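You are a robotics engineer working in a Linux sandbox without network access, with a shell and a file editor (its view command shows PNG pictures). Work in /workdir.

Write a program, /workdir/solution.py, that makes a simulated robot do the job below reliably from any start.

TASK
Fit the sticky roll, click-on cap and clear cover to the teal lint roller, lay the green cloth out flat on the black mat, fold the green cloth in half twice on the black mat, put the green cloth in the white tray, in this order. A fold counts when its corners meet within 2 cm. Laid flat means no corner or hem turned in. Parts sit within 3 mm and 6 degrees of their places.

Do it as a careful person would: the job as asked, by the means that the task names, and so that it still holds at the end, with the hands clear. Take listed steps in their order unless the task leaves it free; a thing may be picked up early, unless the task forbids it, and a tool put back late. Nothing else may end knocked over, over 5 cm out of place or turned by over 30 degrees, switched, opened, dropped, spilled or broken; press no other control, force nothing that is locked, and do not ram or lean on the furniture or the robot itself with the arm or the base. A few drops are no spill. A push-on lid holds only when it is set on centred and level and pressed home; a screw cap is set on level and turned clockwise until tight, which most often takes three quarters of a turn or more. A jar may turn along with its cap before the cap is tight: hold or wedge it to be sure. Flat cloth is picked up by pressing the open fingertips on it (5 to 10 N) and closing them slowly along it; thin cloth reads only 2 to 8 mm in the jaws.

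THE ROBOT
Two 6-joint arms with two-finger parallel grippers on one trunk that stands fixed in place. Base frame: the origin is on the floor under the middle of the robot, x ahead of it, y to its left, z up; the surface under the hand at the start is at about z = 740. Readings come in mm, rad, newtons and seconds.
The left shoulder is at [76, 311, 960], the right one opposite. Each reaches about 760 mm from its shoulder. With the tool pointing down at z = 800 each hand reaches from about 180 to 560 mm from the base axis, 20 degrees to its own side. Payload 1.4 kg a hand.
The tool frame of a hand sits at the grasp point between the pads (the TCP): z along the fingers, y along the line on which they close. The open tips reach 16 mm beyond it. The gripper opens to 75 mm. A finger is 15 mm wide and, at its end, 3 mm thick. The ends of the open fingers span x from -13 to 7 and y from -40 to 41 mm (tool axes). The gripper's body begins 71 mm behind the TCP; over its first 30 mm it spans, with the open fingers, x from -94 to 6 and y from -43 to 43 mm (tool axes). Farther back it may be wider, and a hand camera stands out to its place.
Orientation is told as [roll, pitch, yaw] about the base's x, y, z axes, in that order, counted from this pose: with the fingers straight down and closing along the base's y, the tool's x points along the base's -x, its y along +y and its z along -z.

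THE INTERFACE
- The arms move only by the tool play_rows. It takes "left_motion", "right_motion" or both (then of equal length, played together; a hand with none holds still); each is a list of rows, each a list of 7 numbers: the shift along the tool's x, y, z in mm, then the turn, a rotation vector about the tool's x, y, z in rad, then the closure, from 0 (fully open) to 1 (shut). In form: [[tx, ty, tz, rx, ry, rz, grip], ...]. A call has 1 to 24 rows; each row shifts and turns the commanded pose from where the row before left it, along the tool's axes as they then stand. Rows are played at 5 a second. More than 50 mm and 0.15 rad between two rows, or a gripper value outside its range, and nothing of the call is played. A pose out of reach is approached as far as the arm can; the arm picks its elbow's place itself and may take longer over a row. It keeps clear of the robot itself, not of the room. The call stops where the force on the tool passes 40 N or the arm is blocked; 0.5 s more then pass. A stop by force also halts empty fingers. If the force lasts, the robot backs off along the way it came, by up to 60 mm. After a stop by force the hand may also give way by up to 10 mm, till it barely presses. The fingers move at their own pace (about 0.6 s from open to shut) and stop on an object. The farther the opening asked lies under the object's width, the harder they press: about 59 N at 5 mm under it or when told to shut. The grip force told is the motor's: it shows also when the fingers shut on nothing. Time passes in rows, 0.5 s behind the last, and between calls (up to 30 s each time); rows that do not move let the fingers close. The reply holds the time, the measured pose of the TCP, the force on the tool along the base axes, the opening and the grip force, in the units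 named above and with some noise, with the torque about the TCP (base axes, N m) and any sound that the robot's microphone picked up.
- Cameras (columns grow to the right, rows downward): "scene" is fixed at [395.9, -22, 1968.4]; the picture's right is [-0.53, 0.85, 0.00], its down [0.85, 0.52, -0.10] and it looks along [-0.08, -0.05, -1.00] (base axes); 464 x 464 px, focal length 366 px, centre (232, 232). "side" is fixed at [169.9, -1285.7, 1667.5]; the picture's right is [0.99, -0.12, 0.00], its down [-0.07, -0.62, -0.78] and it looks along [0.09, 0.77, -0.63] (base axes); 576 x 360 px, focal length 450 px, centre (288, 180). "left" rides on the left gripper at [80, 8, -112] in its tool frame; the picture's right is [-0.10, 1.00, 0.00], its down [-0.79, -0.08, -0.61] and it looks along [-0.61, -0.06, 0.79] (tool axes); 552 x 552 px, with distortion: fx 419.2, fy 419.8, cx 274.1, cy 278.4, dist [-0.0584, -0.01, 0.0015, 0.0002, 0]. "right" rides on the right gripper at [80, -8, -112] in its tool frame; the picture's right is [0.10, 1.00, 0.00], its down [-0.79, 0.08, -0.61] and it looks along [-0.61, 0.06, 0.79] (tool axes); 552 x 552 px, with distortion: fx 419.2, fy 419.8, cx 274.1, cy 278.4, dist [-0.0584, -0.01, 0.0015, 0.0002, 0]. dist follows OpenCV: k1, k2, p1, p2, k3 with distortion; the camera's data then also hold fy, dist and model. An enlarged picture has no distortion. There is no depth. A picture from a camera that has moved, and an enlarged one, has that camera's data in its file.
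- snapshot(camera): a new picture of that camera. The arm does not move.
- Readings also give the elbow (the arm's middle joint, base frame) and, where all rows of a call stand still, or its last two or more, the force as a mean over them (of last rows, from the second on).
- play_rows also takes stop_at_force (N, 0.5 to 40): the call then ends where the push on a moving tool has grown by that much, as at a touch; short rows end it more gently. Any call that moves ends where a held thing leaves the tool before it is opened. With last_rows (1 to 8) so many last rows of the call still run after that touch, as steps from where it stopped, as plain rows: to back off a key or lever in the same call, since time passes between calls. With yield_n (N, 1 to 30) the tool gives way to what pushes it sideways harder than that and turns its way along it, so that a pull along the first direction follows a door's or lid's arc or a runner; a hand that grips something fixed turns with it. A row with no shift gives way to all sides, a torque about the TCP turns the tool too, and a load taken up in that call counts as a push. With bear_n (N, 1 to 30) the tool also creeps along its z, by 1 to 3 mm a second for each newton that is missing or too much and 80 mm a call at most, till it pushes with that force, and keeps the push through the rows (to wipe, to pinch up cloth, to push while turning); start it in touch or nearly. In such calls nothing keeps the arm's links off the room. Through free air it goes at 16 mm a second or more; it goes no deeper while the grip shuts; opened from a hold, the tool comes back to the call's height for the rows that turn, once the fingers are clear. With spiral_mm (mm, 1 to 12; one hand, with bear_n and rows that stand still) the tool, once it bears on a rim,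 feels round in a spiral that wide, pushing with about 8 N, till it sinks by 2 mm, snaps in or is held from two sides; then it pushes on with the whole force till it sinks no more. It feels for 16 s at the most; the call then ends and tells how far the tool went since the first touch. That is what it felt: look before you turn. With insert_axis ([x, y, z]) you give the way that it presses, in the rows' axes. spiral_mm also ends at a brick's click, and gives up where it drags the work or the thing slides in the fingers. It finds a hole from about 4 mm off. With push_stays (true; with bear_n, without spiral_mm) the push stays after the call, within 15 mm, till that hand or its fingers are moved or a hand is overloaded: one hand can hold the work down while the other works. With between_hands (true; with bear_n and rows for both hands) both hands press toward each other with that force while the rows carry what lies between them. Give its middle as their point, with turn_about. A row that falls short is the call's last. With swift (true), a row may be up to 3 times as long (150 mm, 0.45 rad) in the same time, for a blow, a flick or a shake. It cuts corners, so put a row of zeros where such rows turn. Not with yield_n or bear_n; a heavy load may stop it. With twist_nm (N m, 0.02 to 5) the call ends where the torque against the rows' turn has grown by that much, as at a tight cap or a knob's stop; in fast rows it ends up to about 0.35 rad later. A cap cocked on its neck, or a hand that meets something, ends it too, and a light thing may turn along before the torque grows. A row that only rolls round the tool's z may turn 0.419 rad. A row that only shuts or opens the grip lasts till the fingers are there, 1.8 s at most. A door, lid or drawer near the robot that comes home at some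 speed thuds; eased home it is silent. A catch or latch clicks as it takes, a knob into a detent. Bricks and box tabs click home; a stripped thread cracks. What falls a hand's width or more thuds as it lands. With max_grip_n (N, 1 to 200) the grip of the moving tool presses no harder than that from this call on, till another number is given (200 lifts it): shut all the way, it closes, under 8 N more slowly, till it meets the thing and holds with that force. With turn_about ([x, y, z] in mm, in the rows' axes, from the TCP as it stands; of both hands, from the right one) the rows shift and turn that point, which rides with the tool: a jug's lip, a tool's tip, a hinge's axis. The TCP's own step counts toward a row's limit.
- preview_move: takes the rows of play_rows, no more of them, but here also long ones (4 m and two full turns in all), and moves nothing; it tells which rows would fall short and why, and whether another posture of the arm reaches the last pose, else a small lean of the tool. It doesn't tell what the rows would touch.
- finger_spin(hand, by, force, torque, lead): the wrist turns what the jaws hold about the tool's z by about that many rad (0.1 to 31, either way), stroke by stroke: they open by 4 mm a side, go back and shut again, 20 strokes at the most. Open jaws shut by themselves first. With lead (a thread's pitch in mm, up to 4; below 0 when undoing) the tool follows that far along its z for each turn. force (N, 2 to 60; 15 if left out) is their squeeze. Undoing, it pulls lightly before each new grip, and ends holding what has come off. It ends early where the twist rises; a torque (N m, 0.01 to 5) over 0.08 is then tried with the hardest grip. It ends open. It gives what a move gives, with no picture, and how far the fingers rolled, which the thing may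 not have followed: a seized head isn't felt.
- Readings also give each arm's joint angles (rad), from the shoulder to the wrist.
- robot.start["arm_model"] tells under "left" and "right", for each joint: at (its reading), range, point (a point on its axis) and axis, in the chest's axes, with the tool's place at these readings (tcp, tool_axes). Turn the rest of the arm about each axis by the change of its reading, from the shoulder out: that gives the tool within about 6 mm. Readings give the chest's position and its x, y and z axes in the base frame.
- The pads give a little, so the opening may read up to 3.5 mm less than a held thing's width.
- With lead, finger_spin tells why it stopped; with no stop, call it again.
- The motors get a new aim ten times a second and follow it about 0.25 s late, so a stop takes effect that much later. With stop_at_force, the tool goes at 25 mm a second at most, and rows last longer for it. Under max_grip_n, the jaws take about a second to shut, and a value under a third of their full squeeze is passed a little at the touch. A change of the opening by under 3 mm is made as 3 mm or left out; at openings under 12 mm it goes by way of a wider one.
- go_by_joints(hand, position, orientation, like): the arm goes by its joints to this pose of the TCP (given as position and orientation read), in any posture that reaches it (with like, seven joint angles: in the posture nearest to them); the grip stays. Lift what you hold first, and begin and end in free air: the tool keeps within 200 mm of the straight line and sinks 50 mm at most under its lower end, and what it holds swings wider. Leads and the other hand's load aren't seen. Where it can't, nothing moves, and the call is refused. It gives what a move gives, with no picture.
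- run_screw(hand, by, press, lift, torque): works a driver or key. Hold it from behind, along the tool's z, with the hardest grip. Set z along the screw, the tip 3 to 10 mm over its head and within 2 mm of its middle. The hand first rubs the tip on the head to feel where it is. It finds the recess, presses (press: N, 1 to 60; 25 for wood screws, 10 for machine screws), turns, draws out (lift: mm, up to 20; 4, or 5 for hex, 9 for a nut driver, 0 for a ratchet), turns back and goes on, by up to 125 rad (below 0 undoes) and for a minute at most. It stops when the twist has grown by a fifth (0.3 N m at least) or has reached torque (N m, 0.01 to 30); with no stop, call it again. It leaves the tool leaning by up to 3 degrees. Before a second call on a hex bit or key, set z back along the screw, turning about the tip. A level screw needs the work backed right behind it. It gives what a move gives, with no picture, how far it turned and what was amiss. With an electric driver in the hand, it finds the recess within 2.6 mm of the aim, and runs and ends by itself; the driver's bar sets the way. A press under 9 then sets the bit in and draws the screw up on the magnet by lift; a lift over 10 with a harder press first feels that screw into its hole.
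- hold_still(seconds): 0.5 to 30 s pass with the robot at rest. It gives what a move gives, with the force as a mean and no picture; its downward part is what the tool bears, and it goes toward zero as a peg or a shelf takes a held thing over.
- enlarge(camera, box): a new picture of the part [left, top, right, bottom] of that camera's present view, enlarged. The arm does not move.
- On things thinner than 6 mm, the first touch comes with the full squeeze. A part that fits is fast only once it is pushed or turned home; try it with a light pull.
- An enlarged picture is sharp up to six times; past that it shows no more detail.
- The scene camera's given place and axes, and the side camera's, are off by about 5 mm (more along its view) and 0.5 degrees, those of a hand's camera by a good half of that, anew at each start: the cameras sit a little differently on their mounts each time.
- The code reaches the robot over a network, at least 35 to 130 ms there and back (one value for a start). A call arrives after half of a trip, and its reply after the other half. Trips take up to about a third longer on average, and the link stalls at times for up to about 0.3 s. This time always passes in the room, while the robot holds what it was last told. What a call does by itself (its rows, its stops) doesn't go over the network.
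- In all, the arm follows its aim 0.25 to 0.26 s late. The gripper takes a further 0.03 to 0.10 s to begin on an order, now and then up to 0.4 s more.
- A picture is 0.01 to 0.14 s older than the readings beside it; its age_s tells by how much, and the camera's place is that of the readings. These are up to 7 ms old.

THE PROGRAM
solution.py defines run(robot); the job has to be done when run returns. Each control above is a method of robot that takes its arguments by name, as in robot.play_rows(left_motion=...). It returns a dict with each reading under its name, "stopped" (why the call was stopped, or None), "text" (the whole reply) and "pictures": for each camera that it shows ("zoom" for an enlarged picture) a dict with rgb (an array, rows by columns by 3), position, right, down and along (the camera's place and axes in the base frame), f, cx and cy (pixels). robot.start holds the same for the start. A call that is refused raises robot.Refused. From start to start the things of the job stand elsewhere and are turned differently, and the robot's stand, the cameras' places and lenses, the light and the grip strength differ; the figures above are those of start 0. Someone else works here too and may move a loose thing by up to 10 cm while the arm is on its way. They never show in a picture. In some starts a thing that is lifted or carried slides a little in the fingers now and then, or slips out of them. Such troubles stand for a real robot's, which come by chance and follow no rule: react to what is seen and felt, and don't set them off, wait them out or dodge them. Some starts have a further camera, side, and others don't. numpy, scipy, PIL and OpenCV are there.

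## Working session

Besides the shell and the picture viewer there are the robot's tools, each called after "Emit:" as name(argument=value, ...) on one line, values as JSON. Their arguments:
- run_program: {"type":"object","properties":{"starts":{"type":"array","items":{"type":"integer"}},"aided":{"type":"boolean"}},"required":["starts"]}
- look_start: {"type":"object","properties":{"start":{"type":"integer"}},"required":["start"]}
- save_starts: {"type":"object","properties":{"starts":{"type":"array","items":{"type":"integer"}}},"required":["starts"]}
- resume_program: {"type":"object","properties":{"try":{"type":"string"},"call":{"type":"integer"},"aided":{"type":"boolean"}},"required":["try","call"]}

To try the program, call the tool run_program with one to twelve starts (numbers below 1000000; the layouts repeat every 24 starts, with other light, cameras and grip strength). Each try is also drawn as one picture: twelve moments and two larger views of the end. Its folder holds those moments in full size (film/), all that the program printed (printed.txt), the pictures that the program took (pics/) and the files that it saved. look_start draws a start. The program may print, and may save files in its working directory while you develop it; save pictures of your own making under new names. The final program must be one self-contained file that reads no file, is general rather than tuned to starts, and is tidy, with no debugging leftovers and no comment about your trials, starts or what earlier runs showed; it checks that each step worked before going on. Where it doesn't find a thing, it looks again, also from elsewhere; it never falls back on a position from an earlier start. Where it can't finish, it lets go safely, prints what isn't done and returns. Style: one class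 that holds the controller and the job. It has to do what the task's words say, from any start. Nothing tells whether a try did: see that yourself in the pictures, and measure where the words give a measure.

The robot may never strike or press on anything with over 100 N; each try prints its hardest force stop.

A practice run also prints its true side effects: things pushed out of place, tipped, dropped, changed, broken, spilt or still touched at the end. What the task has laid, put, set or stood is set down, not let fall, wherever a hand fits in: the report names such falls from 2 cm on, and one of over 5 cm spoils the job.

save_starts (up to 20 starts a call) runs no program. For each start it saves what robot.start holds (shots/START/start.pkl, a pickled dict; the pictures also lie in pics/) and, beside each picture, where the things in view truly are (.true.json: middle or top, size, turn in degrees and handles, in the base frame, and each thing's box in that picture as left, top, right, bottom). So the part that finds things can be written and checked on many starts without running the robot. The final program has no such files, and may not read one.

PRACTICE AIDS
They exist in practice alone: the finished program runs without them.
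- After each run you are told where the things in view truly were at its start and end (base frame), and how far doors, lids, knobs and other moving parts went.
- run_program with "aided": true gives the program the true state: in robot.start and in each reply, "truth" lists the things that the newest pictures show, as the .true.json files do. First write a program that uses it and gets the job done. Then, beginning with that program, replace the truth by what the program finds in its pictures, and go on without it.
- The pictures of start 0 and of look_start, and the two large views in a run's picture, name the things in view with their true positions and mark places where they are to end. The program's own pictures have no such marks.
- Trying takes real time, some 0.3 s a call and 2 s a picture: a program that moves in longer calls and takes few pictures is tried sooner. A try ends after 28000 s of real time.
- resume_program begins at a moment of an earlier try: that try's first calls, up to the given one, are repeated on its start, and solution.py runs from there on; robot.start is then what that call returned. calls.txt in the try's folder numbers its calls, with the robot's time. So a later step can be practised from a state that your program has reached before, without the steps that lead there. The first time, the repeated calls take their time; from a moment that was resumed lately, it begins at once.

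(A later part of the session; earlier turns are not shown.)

```bash
cd /workdir && cmp solution.py dev/final_v3.py && ls runs | tail -3 && cat runs/101_start319/printed.txt | tail -12
```

```text
100_start16
101_start312
101_start319
Trying again: the corners of the cloth lie 27 mm apart
Trying again: the fingers missed the cloth
Trying again: the fingers missed the cloth
Trying again: the corners of the cloth lie 17 mm apart
Trying again: the cloth is not neatly folded
Trying again: the corners of the cloth lie 25 mm apart
Trying again: the corners of the cloth lie 22 mm apart
The job is done.
```

View /workdir/runs/101_start319/film.png

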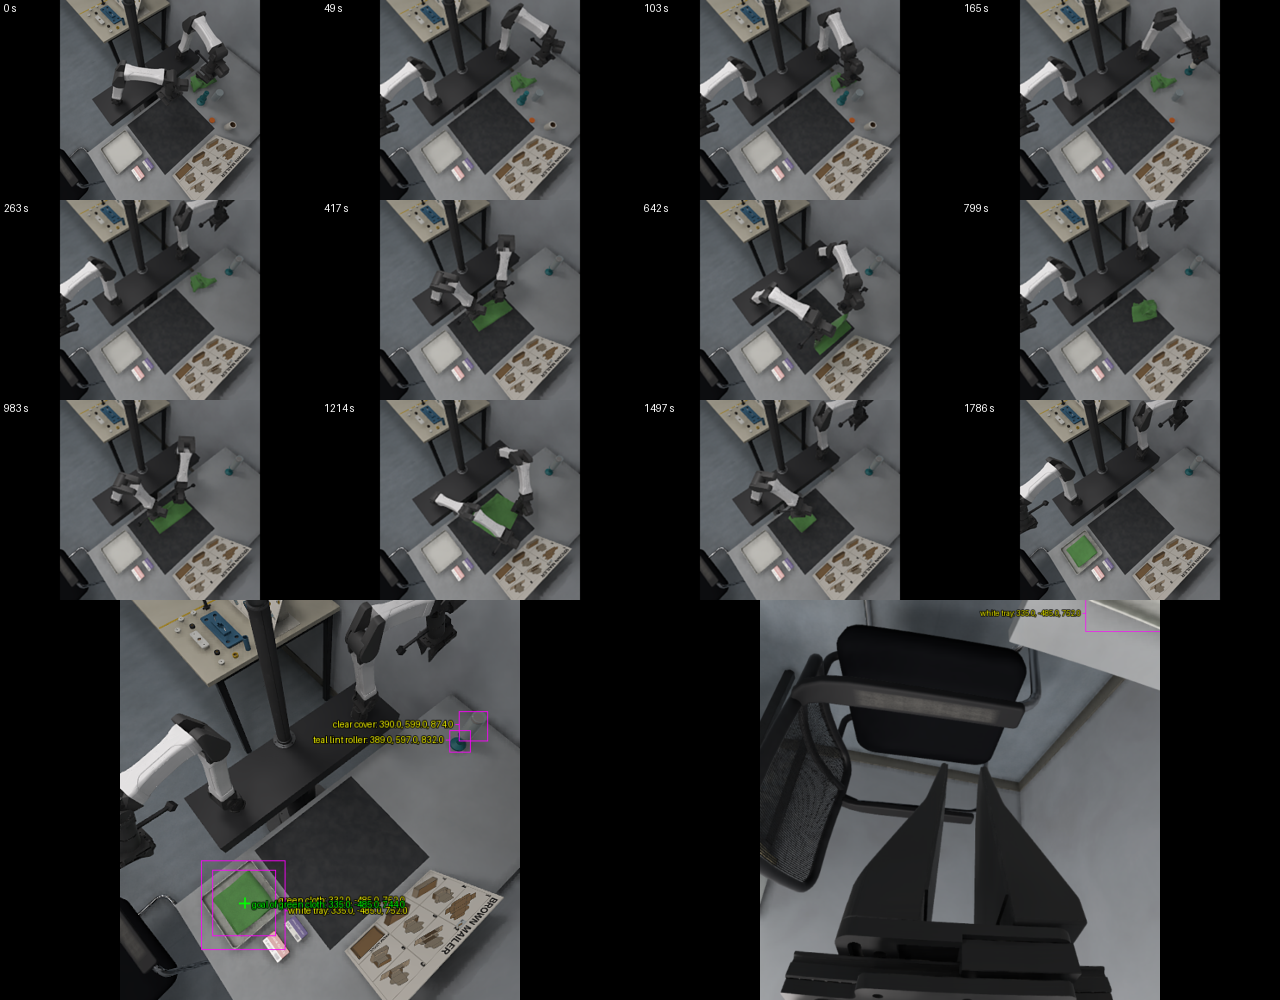

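Emit:
run_program(starts=[313,314,315,316,317,318,332,333,334,335])

```text
start 313: the program ran to its end; ended at 2189 s after 1116 calls; force stops 0; side effects: none; picture: runs/102_start313/film.png
truly, at the start (base frame, mm): teal lint roller middle [517.0, 256.0, 832.0], turned -90.0 degrees; sticky roll middle [554.0, 386.0, 790.0], turned -176.0 degrees; clear cover middle [763.0, 245.0, 800.0], turned -118.0 degrees; click-on cap middle [592.0, 293.0, 746.0], turned 97.0 degrees; green cloth middle [345.0, 325.0, 762.0], its own corners [[265.0, 375.0, 749.0], [332.0, 283.0, 741.0], [306.0, 234.0, 775.0], [436.0, 426.0, 742.0]], 23% lying open; black mat top [475.0, -55.0, 740.0], turned -90.0 degrees; cloth tray top [385.0, -435.0, 744.0], turned -90.0 degrees
truly, at the end (base frame, mm): teal lint roller middle [295.0, 664.0, 832.0], turned -27.0 degrees; sticky roll middle [294.0, 664.0, 864.0], turned -123.0 degrees; clear cover middle [295.0, 664.0, 874.0], turned -71.0 degrees; click-on cap middle [295.0, 664.0, 921.0], turned 158.0 degrees; green cloth middle [391.0, -441.0, 755.0], its own corners [[324.0, -522.0, 751.0], [311.0, -520.0, 755.0], [313.0, -517.0, 758.0], [316.0, -509.0, 760.0]], 25% lying open; black mat top [475.0, -55.0, 740.0], turned -90.0 degrees; cloth tray top [385.0, -435.0, 744.0], turned -90.0 degrees; white tray middle [385.0, -435.0, 752.0], turned -90.0 degrees
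Trying again: the cloth could not be carried: it slipped out of the fingers
Trying again: the corners of the cloth lie 23 mm apart
Trying again: the corners of the cloth lie 16 mm apart
Trying again: the fingers missed the cloth
Trying again: the fingers missed the cloth
Trying again: the fingers missed the cloth
Trying again: the arms were stopped on their way
Trying again: the cloth is not neatly folded
Trying again: the corners of the cloth lie 15 mm apart
Trying again: the fingers missed the cloth
Trying again: the corners of the cloth lie 17 mm apart
The job is done.

start 314: the program ran to its end; ended at 2302 s after 1129 calls; force stops 1, the hardest at 40 N; side effects: none; picture: runs/102_start314/film.png
truly, at the start (base frame, mm): teal lint roller middle [486.0, 203.0, 832.0], turned 127.0 degrees; sticky roll middle [593.0, 225.0, 790.0], turned -106.0 degrees; clear cover middle [513.0, 314.0, 800.0], turned -78.0 degrees; click-on cap middle [681.0, 181.0, 746.0], turned -32.0 degrees; green cloth middle [346.0, 246.0, 764.0], its own corners [[261.0, 278.0, 743.0], [341.0, 206.0, 741.0], [277.0, 197.0, 757.0], [433.0, 372.0, 745.0]], 22% lying open; black mat top [475.0, -105.0, 740.0], turned -90.0 degrees; cloth tray top [385.0, -485.0, 744.0], turned -90.0 degrees
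truly, at the end (base frame, mm): teal lint roller middle [415.0, 535.0, 832.0], turned 174.0 degrees; sticky roll middle [415.0, 535.0, 864.0], turned -65.0 degrees; clear cover middle [417.0, 536.0, 874.0], turned -43.0 degrees; click-on cap middle [415.0, 535.0, 921.0], turned 13.0 degrees; green cloth middle [390.0, -499.0, 758.0], its own corners [[313.0, -571.0, 754.0], [305.0, -562.0, 752.0], [307.0, -563.0, 746.0], [312.0, -568.0, 748.0]], 25% lying open; black mat top [475.0, -105.0, 740.0], turned -90.0 degrees; cloth tray top [385.0, -485.0, 744.0], turned -90.0 degrees; white tray middle [385.0, -485.0, 752.0], turned -90.0 degrees
Trying again: the arms were stopped on their way
Trying again: the arms were stopped on their way
Trying again: the arms were stopped on their way
Trying again: the arms were stopped on their way
Trying again: the fingers missed the cloth
Trying again: the corners of the cloth lie 14 mm apart
Trying again: the corners of the cloth lie 15 mm apart
Trying again: the cloth could not be carried: stopped in row 6 (left hand): the held thing left the tool; the commanded pose is now the measured one
Trying again: the corners of the cloth lie 29 mm apart
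Trying again: the corners of the cloth lie 17 mm apart
Trying again: the fingers missed the cloth
The job is done.

start 315: the program ran to its end; ended at 2635 s after 1288 calls; force stops 0; side effects: none; picture: runs/102_start315/film.png
truly, at the start (base frame, mm): teal lint roller middle [495.0, 329.0, 832.0], turned -89.0 degrees; sticky roll middle [578.0, 298.0, 790.0], turned -163.0 degrees; clear cover middle [637.0, 213.0, 800.0], turned -152.0 degrees; click-on cap middle [460.0, 213.0, 746.0], turned 173.0 degrees; green cloth middle [336.0, 345.0, 762.0], its own corners [[248.0, 387.0, 745.0], [332.0, 299.0, 742.0], [273.0, 286.0, 769.0], [427.0, 469.0, 744.0]], 23% lying open; black mat top [475.0, -55.0, 740.0], turned -90.0 degrees; cloth tray top [385.0, -435.0, 744.0], turned -90.0 degrees
truly, at the end (base frame, mm): teal lint roller middle [299.0, 660.0, 832.0], turned -42.0 degrees; sticky roll middle [299.0, 659.0, 864.0], turned -109.0 degrees; clear cover middle [299.0, 659.0, 874.0], turned -87.0 degrees; click-on cap middle [299.0, 660.0, 921.0], turned -117.0 degrees; green cloth middle [381.0, -436.0, 756.0], its own corners [[308.0, -519.0, 748.0], [307.0, -509.0, 754.0], [307.0, -504.0, 761.0], [309.0, -515.0, 746.0]], 25% lying open; black mat top [475.0, -55.0, 740.0], turned -90.0 degrees; cloth tray top [385.0, -435.0, 744.0], turned -90.0 degrees; white tray middle [385.0, -435.0, 752.0], turned -90.0 degrees
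Trying again: the fingers missed the cloth
Trying again: the arms were stopped on their way
Trying again: the corners of the cloth lie 19 mm apart
Trying again: the corners of the cloth lie 16 mm apart
Trying again: the fingers missed the cloth
Trying again: the cloth could not be carried: out of reach
Trying again: the corners of the cloth lie 15 mm apart
Trying again: the right arm was stopped on its way: out of reach
Trying again: the corners of the cloth lie 17 mm apart
Trying again: the corners of the cloth lie 16 mm apart
Trying again: the cloth could not be carried: stopped in row 5 (left hand): the held thing left the tool; the commanded pose is now the measured one
Trying again: the corners of the cloth lie 18 mm apart
The job is done.

start 316: the program ran to its end; ended at 595 s after 348 calls; force stops 0; side effects: none; picture: runs/102_start316/film.png
truly, at the start (base frame, mm): teal lint roller middle [469.0, 142.0, 832.0], turned -165.0 degrees; sticky roll middle [498.0, 253.0, 790.0], turned 178.0 degrees; clear cover middle [700.0, 204.0, 800.0], turned 6.0 degrees; click-on cap middle [621.0, 195.0, 746.0], turned -82.0 degrees; green cloth middle [335.0, 234.0, 764.0], its own corners [[251.0, 278.0, 752.0], [326.0, 193.0, 741.0], [267.0, 188.0, 768.0], [415.0, 364.0, 744.0]], 22% lying open; black mat top [475.0, -155.0, 740.0], turned -90.0 degrees; cloth tray top [385.0, -535.0, 744.0], turned -90.0 degrees
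truly, at the end (base frame, mm): teal lint roller middle [446.0, 532.0, 832.0], turned -112.0 degrees; sticky roll middle [447.0, 533.0, 864.0], turned -135.0 degrees; clear cover middle [448.0, 534.0, 874.0], turned 46.0 degrees; click-on cap middle [446.0, 532.0, 921.0], turned -38.0 degrees; green cloth middle [381.0, -537.0, 752.0], its own corners [[304.0, -608.0, 752.0], [307.0, -614.0, 746.0], [301.0, -603.0, 759.0], [305.0, -613.0, 759.0]], 26% lying open; black mat top [475.0, -155.0, 740.0], turned -90.0 degrees; cloth tray top [385.0, -535.0, 744.0], turned -90.0 degrees; white tray middle [385.0, -535.0, 752.0], turned -90.0 degrees
Trying again: the cloth could not be carried: stopped in row 9 (left hand): the held thing left the tool; the commanded pose is now the measured one
The job is done.

start 317: the program ran to its end; ended at 937 s after 505 calls; force stops 0; side effects: none; picture: runs/102_start317/film.png
truly, at the start (base frame, mm): teal lint roller middle [486.0, 171.0, 832.0], turned 166.0 degrees; sticky roll middle [618.0, 232.0, 790.0], turned -179.0 degrees; clear cover middle [587.0, 115.0, 800.0], turned 163.0 degrees; click-on cap middle [444.0, 322.0, 746.0], turned -166.0 degrees; green cloth middle [308.0, 102.0, 764.0], its own corners [[216.0, 128.0, 755.0], [301.0, 65.0, 742.0], [248.0, 45.0, 769.0], [390.0, 229.0, 743.0]], 23% lying open; black mat top [425.0, -205.0, 740.0], turned -90.0 degrees; cloth tray top [335.0, -585.0, 744.0], turned -90.0 degrees
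truly, at the end (base frame, mm): teal lint roller middle [405.0, 556.0, 832.0], turned -139.0 degrees; sticky roll middle [406.0, 556.0, 864.0], turned -130.0 degrees; clear cover middle [407.0, 556.0, 874.0], turned -138.0 degrees; click-on cap middle [405.0, 556.0, 921.0], turned -131.0 degrees; green cloth middle [339.0, -594.0, 757.0], its own corners [[260.0, -665.0, 753.0], [259.0, -666.0, 750.0], [254.0, -664.0, 748.0], [262.0, -657.0, 757.0]], 24% lying open; black mat top [425.0, -205.0, 740.0], turned -90.0 degrees; cloth tray top [335.0, -585.0, 744.0], turned -90.0 degrees; white tray middle [335.0, -585.0, 752.0], turned -90.0 degrees
Trying again: the cloth could not be carried: stopped in row 7 (left hand): the held thing left the tool; the commanded pose is now the measured one
Trying again: the corners of the cloth lie 14 mm apart
The job is done.

start 318: the program ran to its end; ended at 827 s after 459 calls; force stops 0; side effects: none; picture: runs/102_start318/film.png
truly, at the start (base frame, mm): teal lint roller middle [489.0, 229.0, 832.0], turned 110.0 degrees; sticky roll middle [536.0, 339.0, 790.0], turned -42.0 degrees; clear cover middle [597.0, 251.0, 800.0], turned -68.0 degrees; click-on cap middle [481.0, 440.0, 746.0], turned 120.0 degrees; green cloth middle [332.0, 335.0, 763.0], its own corners [[244.0, 374.0, 742.0], [328.0, 300.0, 742.0], [258.0, 300.0, 756.0], [427.0, 454.0, 745.0]], 22% lying open; black mat top [475.0, -55.0, 740.0], turned -90.0 degrees; cloth tray top [385.0, -435.0, 744.0], turned -90.0 degrees; white tray middle [385.0, -435.0, 752.0], turned -90.0 degrees; upholstery soap pack middle [570.0, -345.0, 749.0], turned 0.0 degrees; chair glide pack middle [570.0, -430.0, 749.0], turned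 0.0 degrees
truly, at the end (base frame, mm): teal lint roller middle [316.0, 647.0, 832.0], turned 174.0 degrees; sticky roll middle [317.0, 648.0, 864.0], turned 13.0 degrees; clear cover middle [317.0, 649.0, 874.0], turned -4.0 degrees; click-on cap middle [316.0, 647.0, 921.0], turned 158.0 degrees; green cloth middle [379.0, -439.0, 752.0], its own corners [[309.0, -519.0, 749.0], [304.0, -516.0, 746.0], [303.0, -513.0, 758.0], [311.0, -526.0, 754.0]], 27% lying open; black mat top [475.0, -55.0, 740.0], turned -90.0 degrees; cloth tray top [385.0, -435.0, 744.0], turned -90.0 degrees; white tray middle [385.0, -435.0, 752.0], turned -90.0 degrees
Trying again: the cloth could not be carried: it slipped out of the fingers
Trying again: the right arm was stopped on its way: out of reach
The job is done.

start 332: the program ran to its end; ended at 3090 s after 1648 calls; force stops 0; side effects: none; picture: runs/102_start332/film.png
truly, at the start (base frame, mm): teal lint roller middle [533.0, 208.0, 832.0], turned -178.0 degrees; sticky roll middle [474.0, 313.0, 790.0], turned 93.0 degrees; clear cover middle [706.0, 162.0, 800.0], turned 175.0 degrees; click-on cap middle [635.0, 159.0, 746.0], turned 176.0 degrees; green cloth middle [372.0, 304.0, 764.0], its own corners [[293.0, 354.0, 758.0], [364.0, 258.0, 741.0], [325.0, 227.0, 780.0], [457.0, 429.0, 746.0]], 22% lying open; black mat top [475.0, -105.0, 740.0], turned -90.0 degrees; cloth tray top [385.0, -485.0, 744.0], turned -90.0 degrees
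truly, at the end (base frame, mm): teal lint roller middle [324.0, 665.0, 832.0], turned -109.0 degrees; sticky roll middle [324.0, 665.0, 864.0], turned 156.0 degrees; clear cover middle [325.0, 666.0, 874.0], turned -114.0 degrees; click-on cap middle [324.0, 665.0, 921.0], turned -133.0 degrees; green cloth middle [356.0, -147.0, 748.0], its own corners [[299.0, -248.0, 742.0], [277.0, -207.0, 749.0], [274.0, -201.0, 742.0], [294.0, -239.0, 748.0]], 30% lying open; black mat top [475.0, -105.0, 740.0], turned -90.0 degrees; cloth tray top [385.0, -485.0, 744.0], turned -90.0 degrees; white tray middle [385.0, -485.0, 752.0], turned -90.0 degrees
Trying again: the corners of the cloth lie 24 mm apart
Trying again: the corners of the cloth lie 21 mm apart
Trying again: the corners of the cloth lie 18 mm apart
Trying again: the fingers missed the cloth
Trying again: the fingers missed the cloth
Trying again: the corners of the cloth lie 24 mm apart
Trying again: the fingers missed the cloth
Trying again: the fingers missed the cloth
Trying again: the corners of the cloth lie 21 mm apart
Trying again: the corners of the cloth lie 15 mm apart
Trying again: the corners of the cloth lie 18 mm apart
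Trying again: the corners of the cloth lie 20 mm apart
Trying again: the corners of the cloth lie 16 mm apart
Trying again: the corners of the cloth lie 26 mm apart
Trying again: the cloth is not all in the tray
Trying again: the fingers missed the cloth
Trying again: the cloth could not be carried: stopped in row 4 (left hand): the held thing left the tool; the commanded pose is now the measured one
Trying again: the corners of the cloth lie 27 mm apart
Trying again: the corners of the cloth lie 20 mm apart
Trying again: the fingers missed the cloth
Trying again: the fingers missed the cloth
Trying again: the cloth is not neatly folded
Giving up: the cloth could not be folded and stowed
Not done: laying the cloth flat, folding it twice and putting it in the tray

start 333: the program ran to its end; ended at 3312 s after 1614 calls; force stops 2, the hardest at 40 N; side effects: none; picture: runs/102_start333/film.png
truly, at the start (base frame, mm): teal lint roller middle [490.0, 96.0, 832.0], turned -78.0 degrees; sticky roll middle [697.0, 91.0, 790.0], turned 96.0 degrees; clear cover middle [603.0, 72.0, 800.0], turned -51.0 degrees; click-on cap middle [537.0, 200.0, 746.0], turned 129.0 degrees; green cloth middle [345.0, 120.0, 763.0], its own corners [[259.0, 162.0, 743.0], [342.0, 78.0, 741.0], [270.0, 74.0, 766.0], [437.0, 245.0, 744.0]], 23% lying open; black mat top [475.0, -205.0, 740.0], turned -90.0 degrees; cloth tray top [385.0, -585.0, 744.0], turned -90.0 degrees
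truly, at the end (base frame, mm): teal lint roller middle [479.0, 416.0, 832.0], turned -41.0 degrees; sticky roll middle [479.0, 417.0, 864.0], turned -155.0 degrees; clear cover middle [480.0, 417.0, 874.0], turned -11.0 degrees; click-on cap middle [479.0, 416.0, 921.0], turned 158.0 degrees; green cloth middle [384.0, -589.0, 755.0], its own corners [[312.0, -664.0, 746.0], [314.0, -672.0, 751.0], [309.0, -670.0, 753.0], [313.0, -661.0, 759.0]], 26% lying open; black mat top [475.0, -205.0, 740.0], turned -90.0 degrees; cloth tray top [385.0, -585.0, 744.0], turned -90.0 degrees; white tray middle [385.0, -585.0, 752.0], turned -90.0 degrees
Trying again: the corners of the cloth lie 16 mm apart
Trying again: the corners of the cloth lie 28 mm apart
Trying again: the fingers missed the cloth
Trying again: the cloth could not be carried: stopped in row 5 (right hand): the held thing left the tool; the commanded pose is now the measured one
Trying again: the corners of the cloth lie 17 mm apart
Trying again: the cloth could not be carried: it slipped out of the fingers
Trying again: the fingers missed the cloth
Trying again: the fingers missed the cloth
Trying again: the corners of the cloth lie 17 mm apart
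Trying again: the corners of the cloth lie 25 mm apart
Trying again: the fingers missed the cloth
Trying again: the fingers missed the cloth
Trying again: the corners of the cloth lie 17 mm apart
Trying again: the cloth could not be carried: stopped in row 4 (right hand): the held thing left the tool; the commanded pose is now the measured one
Trying again: the fingers missed the cloth
Trying again: the corners of the cloth lie 18 mm apart
Trying again: the corners of the cloth lie 27 mm apart
Trying again: the cloth is not neatly folded
Trying again: the cloth could not be carried: stopped in row 4 (right hand): the held thing left the tool; the commanded pose is now the measured one
The job is done.

start 334: the program ran to its end; ended at 651 s after 368 calls; force stops 0; side effects: none; picture: runs/102_start334/film.png
truly, at the start (base frame, mm): teal lint roller middle [488.0, 282.0, 832.0], turned -120.0 degrees; sticky roll middle [518.0, 380.0, 790.0], turned -26.0 degrees; clear cover middle [652.0, 369.0, 800.0], turned 51.0 degrees; click-on cap middle [617.0, 283.0, 746.0], turned -66.0 degrees; green cloth middle [366.0, 436.0, 763.0], its own corners [[274.0, 467.0, 742.0], [361.0, 395.0, 741.0], [299.0, 381.0, 765.0], [456.0, 563.0, 745.0]], 22% lying open; black mat top [475.0, -5.0, 740.0], turned -90.0 degrees; cloth tray top [385.0, -385.0, 744.0], turned -90.0 degrees
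truly, at the end (base frame, mm): teal lint roller middle [299.0, 682.0, 832.0], turned -58.0 degrees; sticky roll middle [299.0, 683.0, 864.0], turned 28.0 degrees; clear cover middle [300.0, 684.0, 874.0], turned 106.0 degrees; click-on cap middle [299.0, 682.0, 921.0], turned -64.0 degrees; green cloth middle [389.0, -392.0, 755.0], its own corners [[315.0, -463.0, 761.0], [314.0, -470.0, 752.0], [316.0, -471.0, 748.0], [313.0, -466.0, 747.0]], 25% lying open; black mat top [475.0, -5.0, 740.0], turned -90.0 degrees; cloth tray top [385.0, -385.0, 744.0], turned -90.0 degrees; white tray middle [385.0, -385.0, 752.0], turned -90.0 degrees
Trying again: the fingers missed the cloth
Trying again: the cloth could not be carried: stopped in row 5 (left hand): the held thing left the tool; the commanded pose is now the measured one
The job is done.

start 335: the program ran to its end; ended at 986 s after 542 calls; force stops 0; side effects: none; picture: runs/102_start335/film.png
truly, at the start (base frame, mm): teal lint roller middle [520.0, 164.0, 832.0], turned 179.0 degrees; sticky roll middle [571.0, 309.0, 790.0], turned 5.0 degrees; clear cover middle [745.0, 131.0, 800.0], turned 163.0 degrees; click-on cap middle [568.0, 239.0, 746.0], turned 3.0 degrees; green cloth middle [377.0, 240.0, 762.0], its own corners [[288.0, 275.0, 742.0], [375.0, 197.0, 742.0], [309.0, 183.0, 761.0], [475.0, 364.0, 745.0]], 23% lying open; black mat top [525.0, -155.0, 740.0], turned -90.0 degrees; cloth tray top [435.0, -535.0, 744.0], turned -90.0 degrees
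truly, at the end (base frame, mm): teal lint roller middle [440.0, 531.0, 832.0], turned -133.0 degrees; sticky roll middle [440.0, 531.0, 864.0], turned 39.0 degrees; clear cover middle [440.0, 532.0, 874.0], turned -163.0 degrees; click-on cap middle [440.0, 531.0, 921.0], turned 44.0 degrees; green cloth middle [436.0, -539.0, 755.0], its own corners [[368.0, -624.0, 748.0], [362.0, -613.0, 758.0], [373.0, -621.0, 756.0], [371.0, -626.0, 751.0]], 26% lying open; black mat top [525.0, -155.0, 740.0], turned -90.0 degrees; cloth tray top [435.0, -535.0, 744.0], turned -90.0 degrees; white tray middle [435.0, -535.0, 752.0], turned -90.0 degrees
Trying again: the fingers missed the cloth
Trying again: the arms were stopped on their way
Trying again: no clear way for the left arm
Trying again: no clear way for the left arm
Trying again: the cloth could not be carried: out of reach
Trying again: the arms were stopped on their way
Trying again: no clear way for the left arm
Trying again: no clear way for the left arm
Trying again: no clear way for the left arm
Trying again: the fingers missed the cloth
Trying again: the arms were stopped on their way
Trying again: no clear way for the left arm
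Trying again: the fingers missed the cloth
Trying again: the fingers missed the cloth
Trying again: the corners of the cloth lie 16 mm apart
The job is done.
```

```bash
cd /workdir && sed -n 1,330p src/e_cloth.py
```

```text
    # ------------------------------------------------------------ seeing cloth and tray

    def table_views(self):
        """Pictures of the table: from the scene camera, from the hands at several places, and from the side."""
        self.park()
        yield self.look("scene")
        for hand in HANDS:
            for x, y in ((420.0, 80.0), (420.0, 330.0), (350.0, 560.0)):
                if self.watch(hand, on_table([x, SIDE[hand] * y])):
                    yield self.look(hand)
            self.park(hand)
        if "side" in self.lens:
            yield self.look("side")

    def see_cloth(self):
        """The outline of the cloth, seen with the arms out of the way."""
        low, high = self.mat[:2] + TABLE_LOW, self.mat[:2] + TABLE_HIGH
        for view in self.table_views():
            outline = cloth_outline(view, low, high)
            if outline is not None:
                view = self.look(view["camera"], on_table(np.vstack([outline + shift for shift in 30.0 * SQUARE])))
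                self.note_cloth(view)
                closer = cloth_outline(view, low, high)
                self.view, self.outline = view, outline if closer is None else closer
                return self.outline
        raise Trouble("the cloth is not to be seen")

    def see_folded(self, heights, length, beneath, tolerance):
        """Check that the folded cloth is as long as given, half its side deep, and that its layers meet.

        `beneath` names the corners to check, near left (0) or right (1), with the places where lower layers
        were last seen to end. Returns the corners, and how far inside those checked the layers end at most.
        """
        outline = self.see_cloth()
        corners, stray = quadrangle(outline, self.view, heights)
        if stray > 14.0 or np.abs(side_lengths(corners) - [length, CLOTH_SIDE / 2 - 3.0] * 2).max() > 18.0:
            raise Trouble("the cloth is not neatly folded")
        lags = []
        for index, places in beneath.items():
            ways = cloth_axes(corners) * [[1], [2 * index - 1]]
            lower = np.maximum((np.reshape(places, (-1, 2)) - corners[index]) @ ways.T, 0.0)
            ends = np.vstack([layer_corners(self.view, outline, corners[index], ways), lower])
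            if pdist(ends).max() > tolerance:
                raise Trouble("the corners of the cloth lie %.0f mm apart" % pdist(ends).max())
            lags.append(ends[2:].max(axis=0).clip(0.0))
        return corners, lags

    def see_tray(self):
        """Find the tray within the right arm's reach, and keep clear of its rim."""
        for view in self.table_views():
            rough = find_tray(view, np.array([170.0, -900.0]), (760.0, 100.0), 4.0, 0.0)
            guess = self.tray if rough is None else rough
            if guess is None:
                continue
            view = self.look(view["camera"], around(guess, 155.0, 0.0, TRAY_RIM))
            closer = find_tray(view, guess[:2] - 160.0, guess[:2] + 160.0, 2.0, 0.7)
            if closer is not None or rough is not None:
                self.tray = rough if closer is None else closer
                rim = resampled(np.vstack([SQUARE, SQUARE[0]]), 49) * TRAY_SIDE / 2 @ turn(2, self.tray[2])[:2, :2].T
                self.obstacles["tray"] = [(*point, 3.0, TABLE + TRAY_RIM) for point in self.tray[:2] + rim]
                return
        raise Trouble("the tray is not to be seen")

    def see_lower_half(self, hand, near):
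        """The outline of the cloth near a place, as the hand that is folding it sees it."""
        outline = cloth_outline(self.look(hand), near - 150.0, near + 150.0, 1.0)
        if outline is None:
            raise Trouble("the lower half of the cloth is not to be seen")
        return outline

    # ------------------------------------------------------------ handling the cloth

    def least_tilt(self, hand, tip, yaws, wanted):
        """For each yaw the tilt nearest to a wanted one at which the fingertips get to a point."""
        tilts = deg(np.arange(-12, 46, 4))
        joints = self.joints_for(hand, tip_pose(tip, tool_pose(np.zeros(3), yaws[:, None], tilts)[..., :3, :3]))
        return tilts[(np.minimum(self.joint_room(joints), 0.1) - 0.01 * np.abs(tilts - wanted)).argmax(axis=1)]

    def carry_paths(self, hand, tips, yaws, tilts):
        """Joint angles that take the fingertips through points, leaning outward where the reach needs it."""
        out = bearing(hand, tips)
        upright = turn(2, -out) @ tool_pose(np.zeros(3), yaws, tilts)[..., :3, :3]

        def joints(leans):
            return self.joints_for(hand, tip_pose(tips, turn(2, out) @ turn(1, -leans) @ upright))

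        leans = deg(np.arange(0, 76, 5))
        needed = leans[np.minimum(self.joint_room(joints(leans[:, None, None])), 0.07).argmax(axis=0)]
        needed[:, 1:-1] = ndimage.uniform_filter1d(ndimage.maximum_filter1d(needed, 3), 3)[:, 1:-1]
        return joints(needed)

    def carry_options(self, hand, way, turns, opening):
        """Ways to pinch at the first station of a way and to carry along it, as (cost, joint path), best first.

        A station holds the place of the fingertips and how far the hand has got with its turn, from 0 to 1.
        `turns` lists the yaws at both ends that may be used, each pair with its cost.
        """
        way = resampled(way, FINE * (len(way) - 1) + 1)
        tips, progress = way[:, :3], way[:, 3]
        first, last, costs = np.tile(turns, (3, 1)).T
        wanted = np.repeat(deg([4, 24, -12]), len(turns))[:, None]
        low, high = self.least_tilt(hand, tips[0], first, wanted), self.least_tilt(hand, tips[-1], last, wanted)
        paths = self.carry_paths(hand, tips, first[:, None] + np.outer(last - first, progress),
                                 low[:, None] + np.outer(high - low, progress))
        level = np.abs(self.pose_at(hand, paths[:, 0])[:, 2, 1]) < 0.02
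        smooth = np.abs(np.diff(paths, axis=1)).max(axis=(1, 2)) < 0.8
        usable = level & smooth & (self.joint_room(paths).min(axis=1) > 0.02)
        awkward = 3.0 * np.abs(low - np.clip(low, deg(-4), deg(24))) + 0.3 * (wanted[:, 0] < 0)
        costs = costs + 0.4 * (np.abs(low) + np.abs(high)) + awkward
        paths, costs = paths[usable], costs[usable]
        gaps = self.clearance(hand, paths, ("table", "cloth", "arm"), opening).min(axis=1)
        costs = costs + np.maximum(0.0, 25.0 - gaps) / 30.0
        return [(costs[i], paths[i]) for i in np.argsort(costs) if gaps[i] > 8.0]

    def plan_carry(self, ways, turns, opening=PINCH):
        """The cost and the joint paths of the best way to carry with one hand or both, or None."""
        options = [self.carry_options(hand, ways[hand], turns[hand], opening)[:10] for hand in ways]
        for pair in sorted(itertools.product(*options), key=lambda pair: sum(cost for cost, _ in pair)):
            paths = {hand: path for hand, (_, path) in zip(ways, pair)}
            if len(paths) == 1 or self.arms_apart("left", *(paths[hand][::2] for hand in HANDS), opening).min() > 22.0:
                return sum(cost for cost, _ in pair), paths
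        return None

    @staticmethod
    def edge_turns(hand, before, after, flip):
        """Yaws for holding an edge that turns from `before` to `after` (0 is along y), and their costs.

        The fingers best close across the edge, and must do so if the cloth is flipped over about it.
        """
        across = -SIDE[hand] * np.pi / 2
        slants = SIDE[hand] * deg(np.array([0, 8, 15, 25, 45, -15, -30] + ([] if flip else [60, 75, 90, 105, 120])))
        endings = [(-1.0, 1.5), (-0.5, 2.2)] if flip else [(1.0, 0.5)]
        first, last = before + across, after + across
        return np.vstack([np.column_stack([first + slants, last + share * slants, cost * np.abs(slants)])
                          for share, cost in endings])

    def held_point(self, hand, path, inward):
        """The point of the cloth that a pinch brings to the fingertips: that under the inner finger."""
        pose = self.pose_at(hand, path[0])
        return fingertips(pose)[:2] + PINCH / 2 * pose[:2, 1] * np.sign(pose[:2, 1] @ inward)

    def nudged(self, hand, path, shifts):
        """A joint path shifted over the table, as far as the arm reaches."""
        moved = self.joints_for(hand, shifted(self.pose_at(hand, path), np.insert(shifts, 2, 0.0, axis=-1)))
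        return np.where(self.joint_room(moved)[:, None] > -0.05, moved, path)

    def set_grips(self, hands, widths, **options):
        self.play({hand: [self.aim[hand]] * len(widths) for hand in hands},
                  {hand: 1.0 - np.asarray(widths) / OPENING for hand in hands}, **options)

    def touch_down(self, poses, force):
        """Bring the fingertips down at these poses, and press with them."""
        self.travel_together({hand: shifted(pose, 45.0 * UP) for hand, pose in poses.items()}, 20.0)
        if self.follow({hand: self.line_path(hand, [shifted(pose, 12.0 * UP)]) for hand, pose in poses.items()}, 100.0):
            raise Trouble("a hand met something on its way to the cloth")
        ends = {hand: shifted(pose, (pose - self.pose(hand))[:3, 3] * [0.7, 0.7, 0.0]) for hand, pose in poses.items()}
        self.follow({hand: self.line_path(hand, [end]) for hand, end in ends.items()}, 60.0)
        self.press(poses, force)

    def press(self, hands, force):
        pushes = -force * np.outer([0.5, 1.0], UP)
        self.play({hand: self.motor_aims(hand, np.tile(self.goal[hand], (2, 1)), pushes) for hand in hands})

    def pinch(self, paths, opening=PINCH, slope=0.0):
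        """Press the open fingertips on the cloth where the paths begin, and close them slowly.

        They slope down toward the cloth's edge by so much, so that one reaches the table beside a pile of layers.
        """
        middle, poses = self.outline.mean(axis=0), {}
        for hand, path in paths.items():
            pose = self.pose_at(hand, path[0])
            outward = pose[:3, 1] * np.sign(pose[:2, 1] @ (pose[:2, 3] - middle))
            lean = (slope + RETRY_SLOPES[self.misses[hand] % len(RETRY_SLOPES)]) * np.cross(UP, outward)
            poses[hand] = tip_pose(fingertips(pose), Rotation.from_rotvec(lean).as_matrix() @ pose[:3, :3])
        self.set_grips(paths, [opening], max_grip_n=200)
        self.touch_down(poses, PINCH_FORCE)
        self.set_grips(paths, [0.0], max_grip_n=50)
        self.misses.update({hand: 0 if self.holds_cloth(hand) else self.misses[hand] + 1 for hand in paths})
        if not all(self.holds_cloth(hand) for hand in paths):
            raise Trouble("the fingers missed the cloth")

    def holds_cloth(self, hand):
        return self.grip[hand] > 0.99 and self.width(hand) > 1.0

    def carry(self, paths, first, last, speed):
        """Carry the cloth from one station of the paths to another."""
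        stopped = self.follow({hand: path[FINE * first + 1:FINE * last + 1] for hand, path in paths.items()}, speed, 4)
        if stopped or not all(self.holds_cloth(hand) for hand in paths):
            raise Trouble("the cloth could not be carried: %s" % (stopped or "it slipped out of the fingers"))

    def lift_off(self, hands):
        paths = {hand: self.line_path(hand, [shifted(self.goal_pose(hand), 55.0 * UP)]) for hand in hands}
        self.follow({hand: np.clip(path, JOINT_LOW, JOINT_HIGH) for hand, path in paths.items()}, 100.0)

    def release(self, hands, opening=PINCH):
        """Open the fingers slowly and lift them off the cloth."""
        self.set_grips(hands, [15.0, opening])
        self.lift_off(hands)

    def smooth_out(self, hands, outward, flap, pile):
        """Let go of an edge that lies on a pile so high, and stroke the flap that was held down and outward."""
        self.set_grips(hands, [15.0, PINCH])
        paths = {}
        for hand in hands:
            pose = self.goal_pose(hand)
            way = unit(pose[:3, 1] * [1, 1, 0]) * np.sign(pose[:2, 1] @ outward)
            start = on_table(fingertips(pose)) + PINCH / 2 * way + pile * UP
            stations = np.array([start + flap * (ahead * way + height * UP) for ahead, height in STROKE])
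            paths[hand] = np.clip(self.line_path(hand, tip_pose(stations, pose[:3, :3])), JOINT_LOW, JOINT_HIGH)
        self.follow(paths, 80.0)
        self.press(hands, PAT_FORCE)
        self.lift_off(hands)

    def pat(self, hand, point, yaw):
        """Press the cloth flat at a point."""
        tilt = self.least_tilt(hand, on_table(point), np.array([yaw]), 0.0)[0]
        pose = tip_pose(on_table(point) + 6.0 * UP, tool_pose(np.zeros(3), yaw, tilt)[:3, :3])
        self.set_grips([hand], [15.0], max_grip_n=200)
        self.touch_down({hand: pose}, PAT_FORCE)
        self.lift_off([hand])

    def put_cloth_down(self):
        """Lay down what is still held of the cloth, and open both hands."""
        shut = sorted((hand for hand in HANDS if self.grip[hand] > 0.99), key=self.holds_cloth)
        for hand in shut:
            if hand == shut[-1] and self.holds_cloth(hand) and self.pose(hand)[2, 3] > TABLE + 60.0:
                self.park(OTHER[hand])
                place = np.array([self.mat[0] - 60.0, self.mat[1] + 40.0, TABLE + 30.0])
                self.travel(hand, tool_pose(place, bearing(hand, place), deg(30)), ignore=("cloth",), speed=150.0)
            self.release([hand])

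    # ------------------------------------------------------------ spreading the cloth

    def plan_drag(self, hand, point, middle):
        """A way to lift the cloth by one point, and to draw it out across the mat."""
        x, y = max(self.mat[0] - 70.0, 400.0), max(self.mat[1] - 170.0, -250.0)
        places = [[*point, 2], [*point, 30], [*middle, 160], [*middle, 410],
                  [x, y, 410], [x, y + 110, 330], [x, y + 400, 25], [x, y + 420, 5]]
        way = np.column_stack([places + TABLE * UP, [0, 0, 0.2, 0.5, 1, 1, 1, 1]])
        slants = deg(np.arange(-90, 91, 15))
        turns = np.column_stack([bearing(hand, point) + slants, bearing(hand, places[-1]) + slants, np.abs(slants)])
        return self.plan_carry({hand: way}, {hand: turns})

    def draw_out(self, outline, anywhere):
        """Lift the cloth by an outlying corner, or by any point well inside it, and draw it out across the mat."""
        middle, tips = outline.mean(axis=0), sharp_points(outline, deg(30))
        merits = np.linalg.norm(outline[tips] - middle, axis=1) * (1.0 + 0.5 * squareness(outline)[tips])
        merits *= self.random.uniform(0.9, 1.0, len(tips)) * [self.novelty(outline[tip]) for tip in tips]
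        corners = [inside(outline, tip, 26.0) for tip in tips[np.argsort(-merits)]]
        inner = [(middle + outline[index]) / 2 for index in self.random.integers(len(outline), size=12)]
        for point in inner + corners if anywhere else corners + inner:
            plans = [plan for plan in (self.plan_drag(hand, point, middle) for hand in HANDS) if plan]
            if plans:
                paths = min(plans, key=lambda plan: plan[0])[1]
                self.tried = [point]
                self.pinch(paths)
                self.carry(paths, 0, 4, 220.0)
                self.carry(paths, 4, 7, 180.0)
                self.tried = [fingertips(self.pose(hand))[:2] for hand in paths]
                return self.release(paths)
        raise Trouble("the cloth is out of reach")

    def novelty(self, point):
        """Less than 1 for a point at which the cloth was held last."""
        return 0.7 if any(np.linalg.norm(point - tried) < 60.0 for tried in self.tried) else 1.0

    def plan_lay(self, left, right, flip):
        """A way to hang the cloth from two points of an edge, and to lay it out on the mat toward the robot."""
        swing = wrapped(np.pi / 2 - direction(left - right))
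        if abs(swing) > deg(125):
            return None
        x, y = max(self.mat[0] - MAT_SIZE[0] / 2 + 36.0, 278.0), np.clip(0.0, self.mat[1] - 72.0, self.mat[1] + 72.0)
        middle = (left + right) / 2
        way = np.array([[*middle, 2, 0], [*middle, 30, 0], [*(middle + [480.0, y]) / 2, 335, 0.6]]
                       + [[x + ahead, y, height, 1] for ahead, height in LAYING]) + [0, 0, TABLE, 0]
        angles = np.pi / 2 + swing * (way[:, 3] - 1.0)
        leftward = np.column_stack([np.cos(angles), np.sin(angles), np.zeros((len(way), 2))])
        halves = np.linalg.norm(left - right) / 2 * leftward
        plan = self.plan_carry({hand: way + SIDE[hand] * halves for hand in HANDS},
                               {hand: self.edge_turns(hand, -swing, 0.0, flip) for hand in HANDS})
        return plan and (plan[0] + 0.3 * abs(swing), plan[1])

    def lay_out(self, outline):
        """Hang the cloth from the likeliest stretch of its hem and lay it out; returns whether there is one."""
        grips = [(merit * self.random.uniform(0.85, 1.0) * np.sqrt(self.novelty(first) * self.novelty(second)),
                  first, second) for merit, first, second in edge_grips(outline) if merit > 0.2]
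        choices = []
        for merit, first, second in sorted(grips, key=lambda grip: -grip[0])[:14]:
            plans = [self.plan_lay(first, second, False), self.plan_lay(second, first, True)]
            choices += [(merit * np.exp(-0.1 * plan[0]), plan[1], first, second) for plan in plans if plan]
        if not choices:
            return False
        _, paths, *self.tried = max(choices, key=lambda choice: choice[0])
        inward = (self.tried[1] - self.tried[0])[::-1] * [-1, 1]
        tips = {hand: fingertips(self.pose_at(hand, path))[:, :2] for hand, path in paths.items()}
        for hand in HANDS:
            toward = unit(tips[OTHER[hand]] - tips[hand])
            gathered = (self.held_point(hand, paths[hand], inward) - tips[hand][0]) @ toward[0]
            paths[hand][1:] = self.nudged(hand, paths[hand][1:], gathered * toward[1:])
        self.pinch(paths)
        self.carry(paths, 0, 3, 190.0)
        self.carry(paths, 3, 9, 70.0)
        self.carry(paths, 9, 11, 150.0)
        self.tried = [fingertips(self.pose(hand))[:2] for hand in paths]
        self.smooth_out(paths, [-1.0, 0.0], 22.0, 3.0)
        return True

    def on_mat(self, points):
        return np.all(np.abs((points - self.mat[:2]) @ turn(2, self.mat[2])[:2, :2]) < MAT_SIZE / 2 + 3.0)

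    def spread(self):
        """Lay the cloth out flat on the mat, where it can be folded. Returns its corners."""
        most_open, in_vain = 0.0, 0
        for _ in range(30):
            try:
                self.put_cloth_down()
                outline = self.see_cloth()
                corners, stray = quadrangle(outline, self.view)
                flat = stray < 9.5 and np.abs(side_lengths(corners) - CLOTH_SIDE).max() < 10.0
                if flat and self.on_mat(corners) and self.plan_first_fold(corners):
                    return corners
                share = area(outline) / CLOTH_SIDE ** 2
                in_vain = 0 if flat or share > most_open + 0.04 else in_vain + 1
                most_open = max(most_open, share)
                if share < 0.3 or in_vain > 2 or not self.lay_out(outline):
                    most_open = 0.0
                    self.draw_out(outline, stray < 15.0 and share < 0.6)
            except SETBACKS as setback:
                print("Trying again:", setback)
```

```bash
cd /workdir && sed -n 330,620p src/e_cloth.py
```

```text
                print("Trying again:", setback)
        raise Trouble("the cloth could not be laid flat")

    # ------------------------------------------------------------ folding the cloth

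    def plan_first_fold(self, corners):
        """Joint paths that bring the far corners of the flat cloth onto the near ones, or None."""
        ahead, leftward = cloth_axes(corners)
        yaw, inner = direction(ahead), corners - INSET * np.outer([1, -1, -1, 1], leftward)
        turns = {hand: self.edge_turns(hand, yaw, yaw, True)[:4] * [1, 1, 4] for hand in HANDS}
        for inset in (INSET, INSET + 6.0):
            ways = {hand: fold_arc(inner[far] - inset * ahead, inner[near] + (inset + 12.0) * ahead, 1.0, 10.0)
                    for hand, near, far in (("left", 0, 3), ("right", 1, 2))}
            plan = self.plan_carry(ways, turns)
            if plan:
                return plan[1]
        return None

    def land(self, paths, targets):
        """Carry the cloth down the last stretch of a fold, so that the fingertips end at these places."""
        shares = np.clip((np.arange(5 * FINE + 1) - 4 * FINE) / (FINE / 2), 0.0, 1.0)
        shifts = {hand: targets[hand] - fingertips(self.pose_at(hand, path[-1]))[:2] for hand, path in paths.items()}
        paths = {hand: self.nudged(hand, path, np.outer(shares, shifts[hand])) for hand, path in paths.items()}
        self.carry(paths, 4, 5, 100.0)
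        for hand in paths:
            pose = self.pose(hand)
            self.settle(hand, shifted(pose, np.append(targets[hand] - fingertips(pose)[:2], 0.0)), 2.0)

    def first_fold(self, corners, tolerance):
        """Fold the far half of the cloth onto the near one with both hands. Returns what `see_folded` tells."""
        paths, axes = self.plan_first_fold(corners), cloth_axes(corners)
        held = np.array([axes @ (self.held_point(hand, paths[hand], -axes[0]) - corners[far])
                         for hand, far in zip(HANDS, (3, 2))])
        self.pinch(paths)
        tips = np.array([fingertips(self.pose(hand))[:2] for hand in HANDS])
        self.carry(paths, 0, 4, 120.0)
        lower = np.array([farthest(self.see_lower_half(hand, corner), corner, SIDE[hand] * axes[1] - axes[0])
                          for hand, corner in zip(HANDS, corners)])
        if abs(np.linalg.norm(lower[0] - lower[1]) - CLOTH_SIDE) > 20.0:
            raise Trouble("the lower half of the cloth does not lie flat")
        leftward = unit(lower[0] - lower[1])
        ahead = leftward[::-1] * [1, -1]
        flaps = (CLOTH_SIDE - (tips - lower) @ ahead - held[:, 0]) / 2 - CREASE
        sideways = held[:, 1].mean() - STAGGER + np.array([1, -1]) * (np.linalg.norm(tips[0] - tips[1]) / 2 + 2.0)
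        self.land(paths, dict(zip(HANDS, lower.mean(axis=0) + np.outer(flaps, ahead) + np.outer(sideways, leftward))))
        self.smooth_out(paths, -ahead, flaps.mean(), 6.0)
        self.tried = lower + CLOTH_SIDE / 2 * ahead
        return self.see_folded((3.0, 5.0, 12.0, 5.0), CLOTH_SIDE + 4.0, dict(enumerate(lower - 4.0 * ahead)), tolerance)

    def second_fold(self, corners, lags, tolerance):
        """Fold the left half of the cloth onto the right one. Returns the new corners.

        The pinch drags and turns the lower half a little; what it gathers of it makes the flap longer.
        """
        ahead, leftward = axes = cloth_axes(corners)
        start, end = (corners[near] + 0.45 * (corners[far] - corners[near]) for near, far in ((0, 3), (1, 2)))
        way, yaw = fold_arc(start - WIDE_INSET * leftward, end + SPRING * leftward, 1.1, 16.0), direction(ahead)
        plan = self.plan_carry({"right": way}, {"right": np.array([[yaw, yaw, 0.0]])}, WIDE_PINCH)
        if plan is None:
            raise Trouble("the folded cloth is out of reach")
        self.pinch(plan[1], WIDE_PINCH, 0.045)
        held = axes @ (fingertips(self.pose("right"))[:2] - corners[0])
        self.carry(plan[1], 0, 4, 120.0)
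        slant, drag = right_edge((self.see_lower_half("right", end) - corners[1]) @ axes.T)
        lower = corners[1] + [120.0 * slant - 1.0, drag + 1.5] @ axes
        flap = SPRING + (drag - USUAL_DRAG) + 0.7 * (held[1] + USUAL_HOLD)
        self.land(plan[1], {"right": lower + [held[0] + RECESS + (lags[1][0] - lags[0][0]) / 2, flap] @ axes})
        self.smooth_out(plan[1], -leftward, flap - 10.0, 12.0)
        self.pat("right", lower + 20.0 * (ahead + leftward), yaw + deg(50))
        beneath = {1: [lower, lower + lags[1] @ axes]}
        return self.see_folded((4.0, 5.0, 16.0, 16.0), CLOTH_SIDE / 2, beneath, tolerance)[0]

    def stow(self, corners, tolerance):
        """Take the folded cloth where its four corners lie, and lay it into the tray.

        Both fingertips stand on the mat beside the corners, so that they sweep up every layer.
        """
        self.see_tray()
        inward, diagonal = unit(np.sum(cloth_axes(corners), axis=0)), np.linalg.norm(corners[3] - corners[1])
        start, hanging, yaw = corners[1] + CORNER_INSET * inward, diagonal - CORNER_INSET, self.tray[2] + np.pi / 4
        back = np.array([np.cos(yaw), np.sin(yaw)])
        end = self.tray[:2] - (diagonal / 2 - CORNER_INSET + 2.0) * back
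        lifting = ((0.0, 2.0), (0.0, 25.0), (0.5 * hanging, 0.6 * hanging), (0.7 * hanging, hanging + 50.0))
        lowering = ((0.95 * hanging, hanging + 50.0), (0.9 * hanging, hanging + 5.0), (0.6 * hanging, 0.75 * hanging),
                    (15.0, 40.0), (0.0, TRAY_FLOOR + 10.0))
        way = np.array([[*(start + distance * inward), TABLE + height, 0.0] for distance, height in lifting]
                       + [[*(end + distance * back), TABLE + height, 1.0] for distance, height in lowering])
        plan = self.plan_carry({"right": way}, {"right": np.array([[direction(inward), yaw, 0.0]])})
        if plan is None:
            raise Trouble("the tray is out of reach")
        self.pinch(plan[1], OPENING)
        self.carry(plan[1], 0, 4, 150.0)
        self.carry(plan[1], 4, 8, 120.0)
        self.release(plan[1], 60.0)
        for ahead, leftward in ((-5.0, 42.0), (14.0, 14.0), (-4.0, -4.0)):
            self.pat("right", end + turn(2, self.tray[2])[:2, :2] @ [ahead, leftward], yaw)
        self.see_tray()
        corners = self.see_folded((10.0, 10.0, 18.0, 18.0), CLOTH_SIDE / 2, {1: []}, tolerance)[0]
        if np.abs((corners - self.tray[:2]) @ turn(2, self.tray[2])[:2, :2]).max() > TRAY_SIDE / 2:
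            raise Trouble("the cloth is not all in the tray")

    def tidy_cloth(self):
        """Spread the cloth, fold it twice and stow it; begin anew if a step goes wrong."""
        for tolerance in MEETING:
            corners = self.spread()
            try:
                corners, lags = self.first_fold(corners, tolerance + 2.0)
                return self.stow(self.second_fold(corners, lags, tolerance), tolerance + 2.5)
            except SETBACKS as setback:
                print("Trying again:", setback)
        raise Trouble("the cloth could not be folded and stowed")
```

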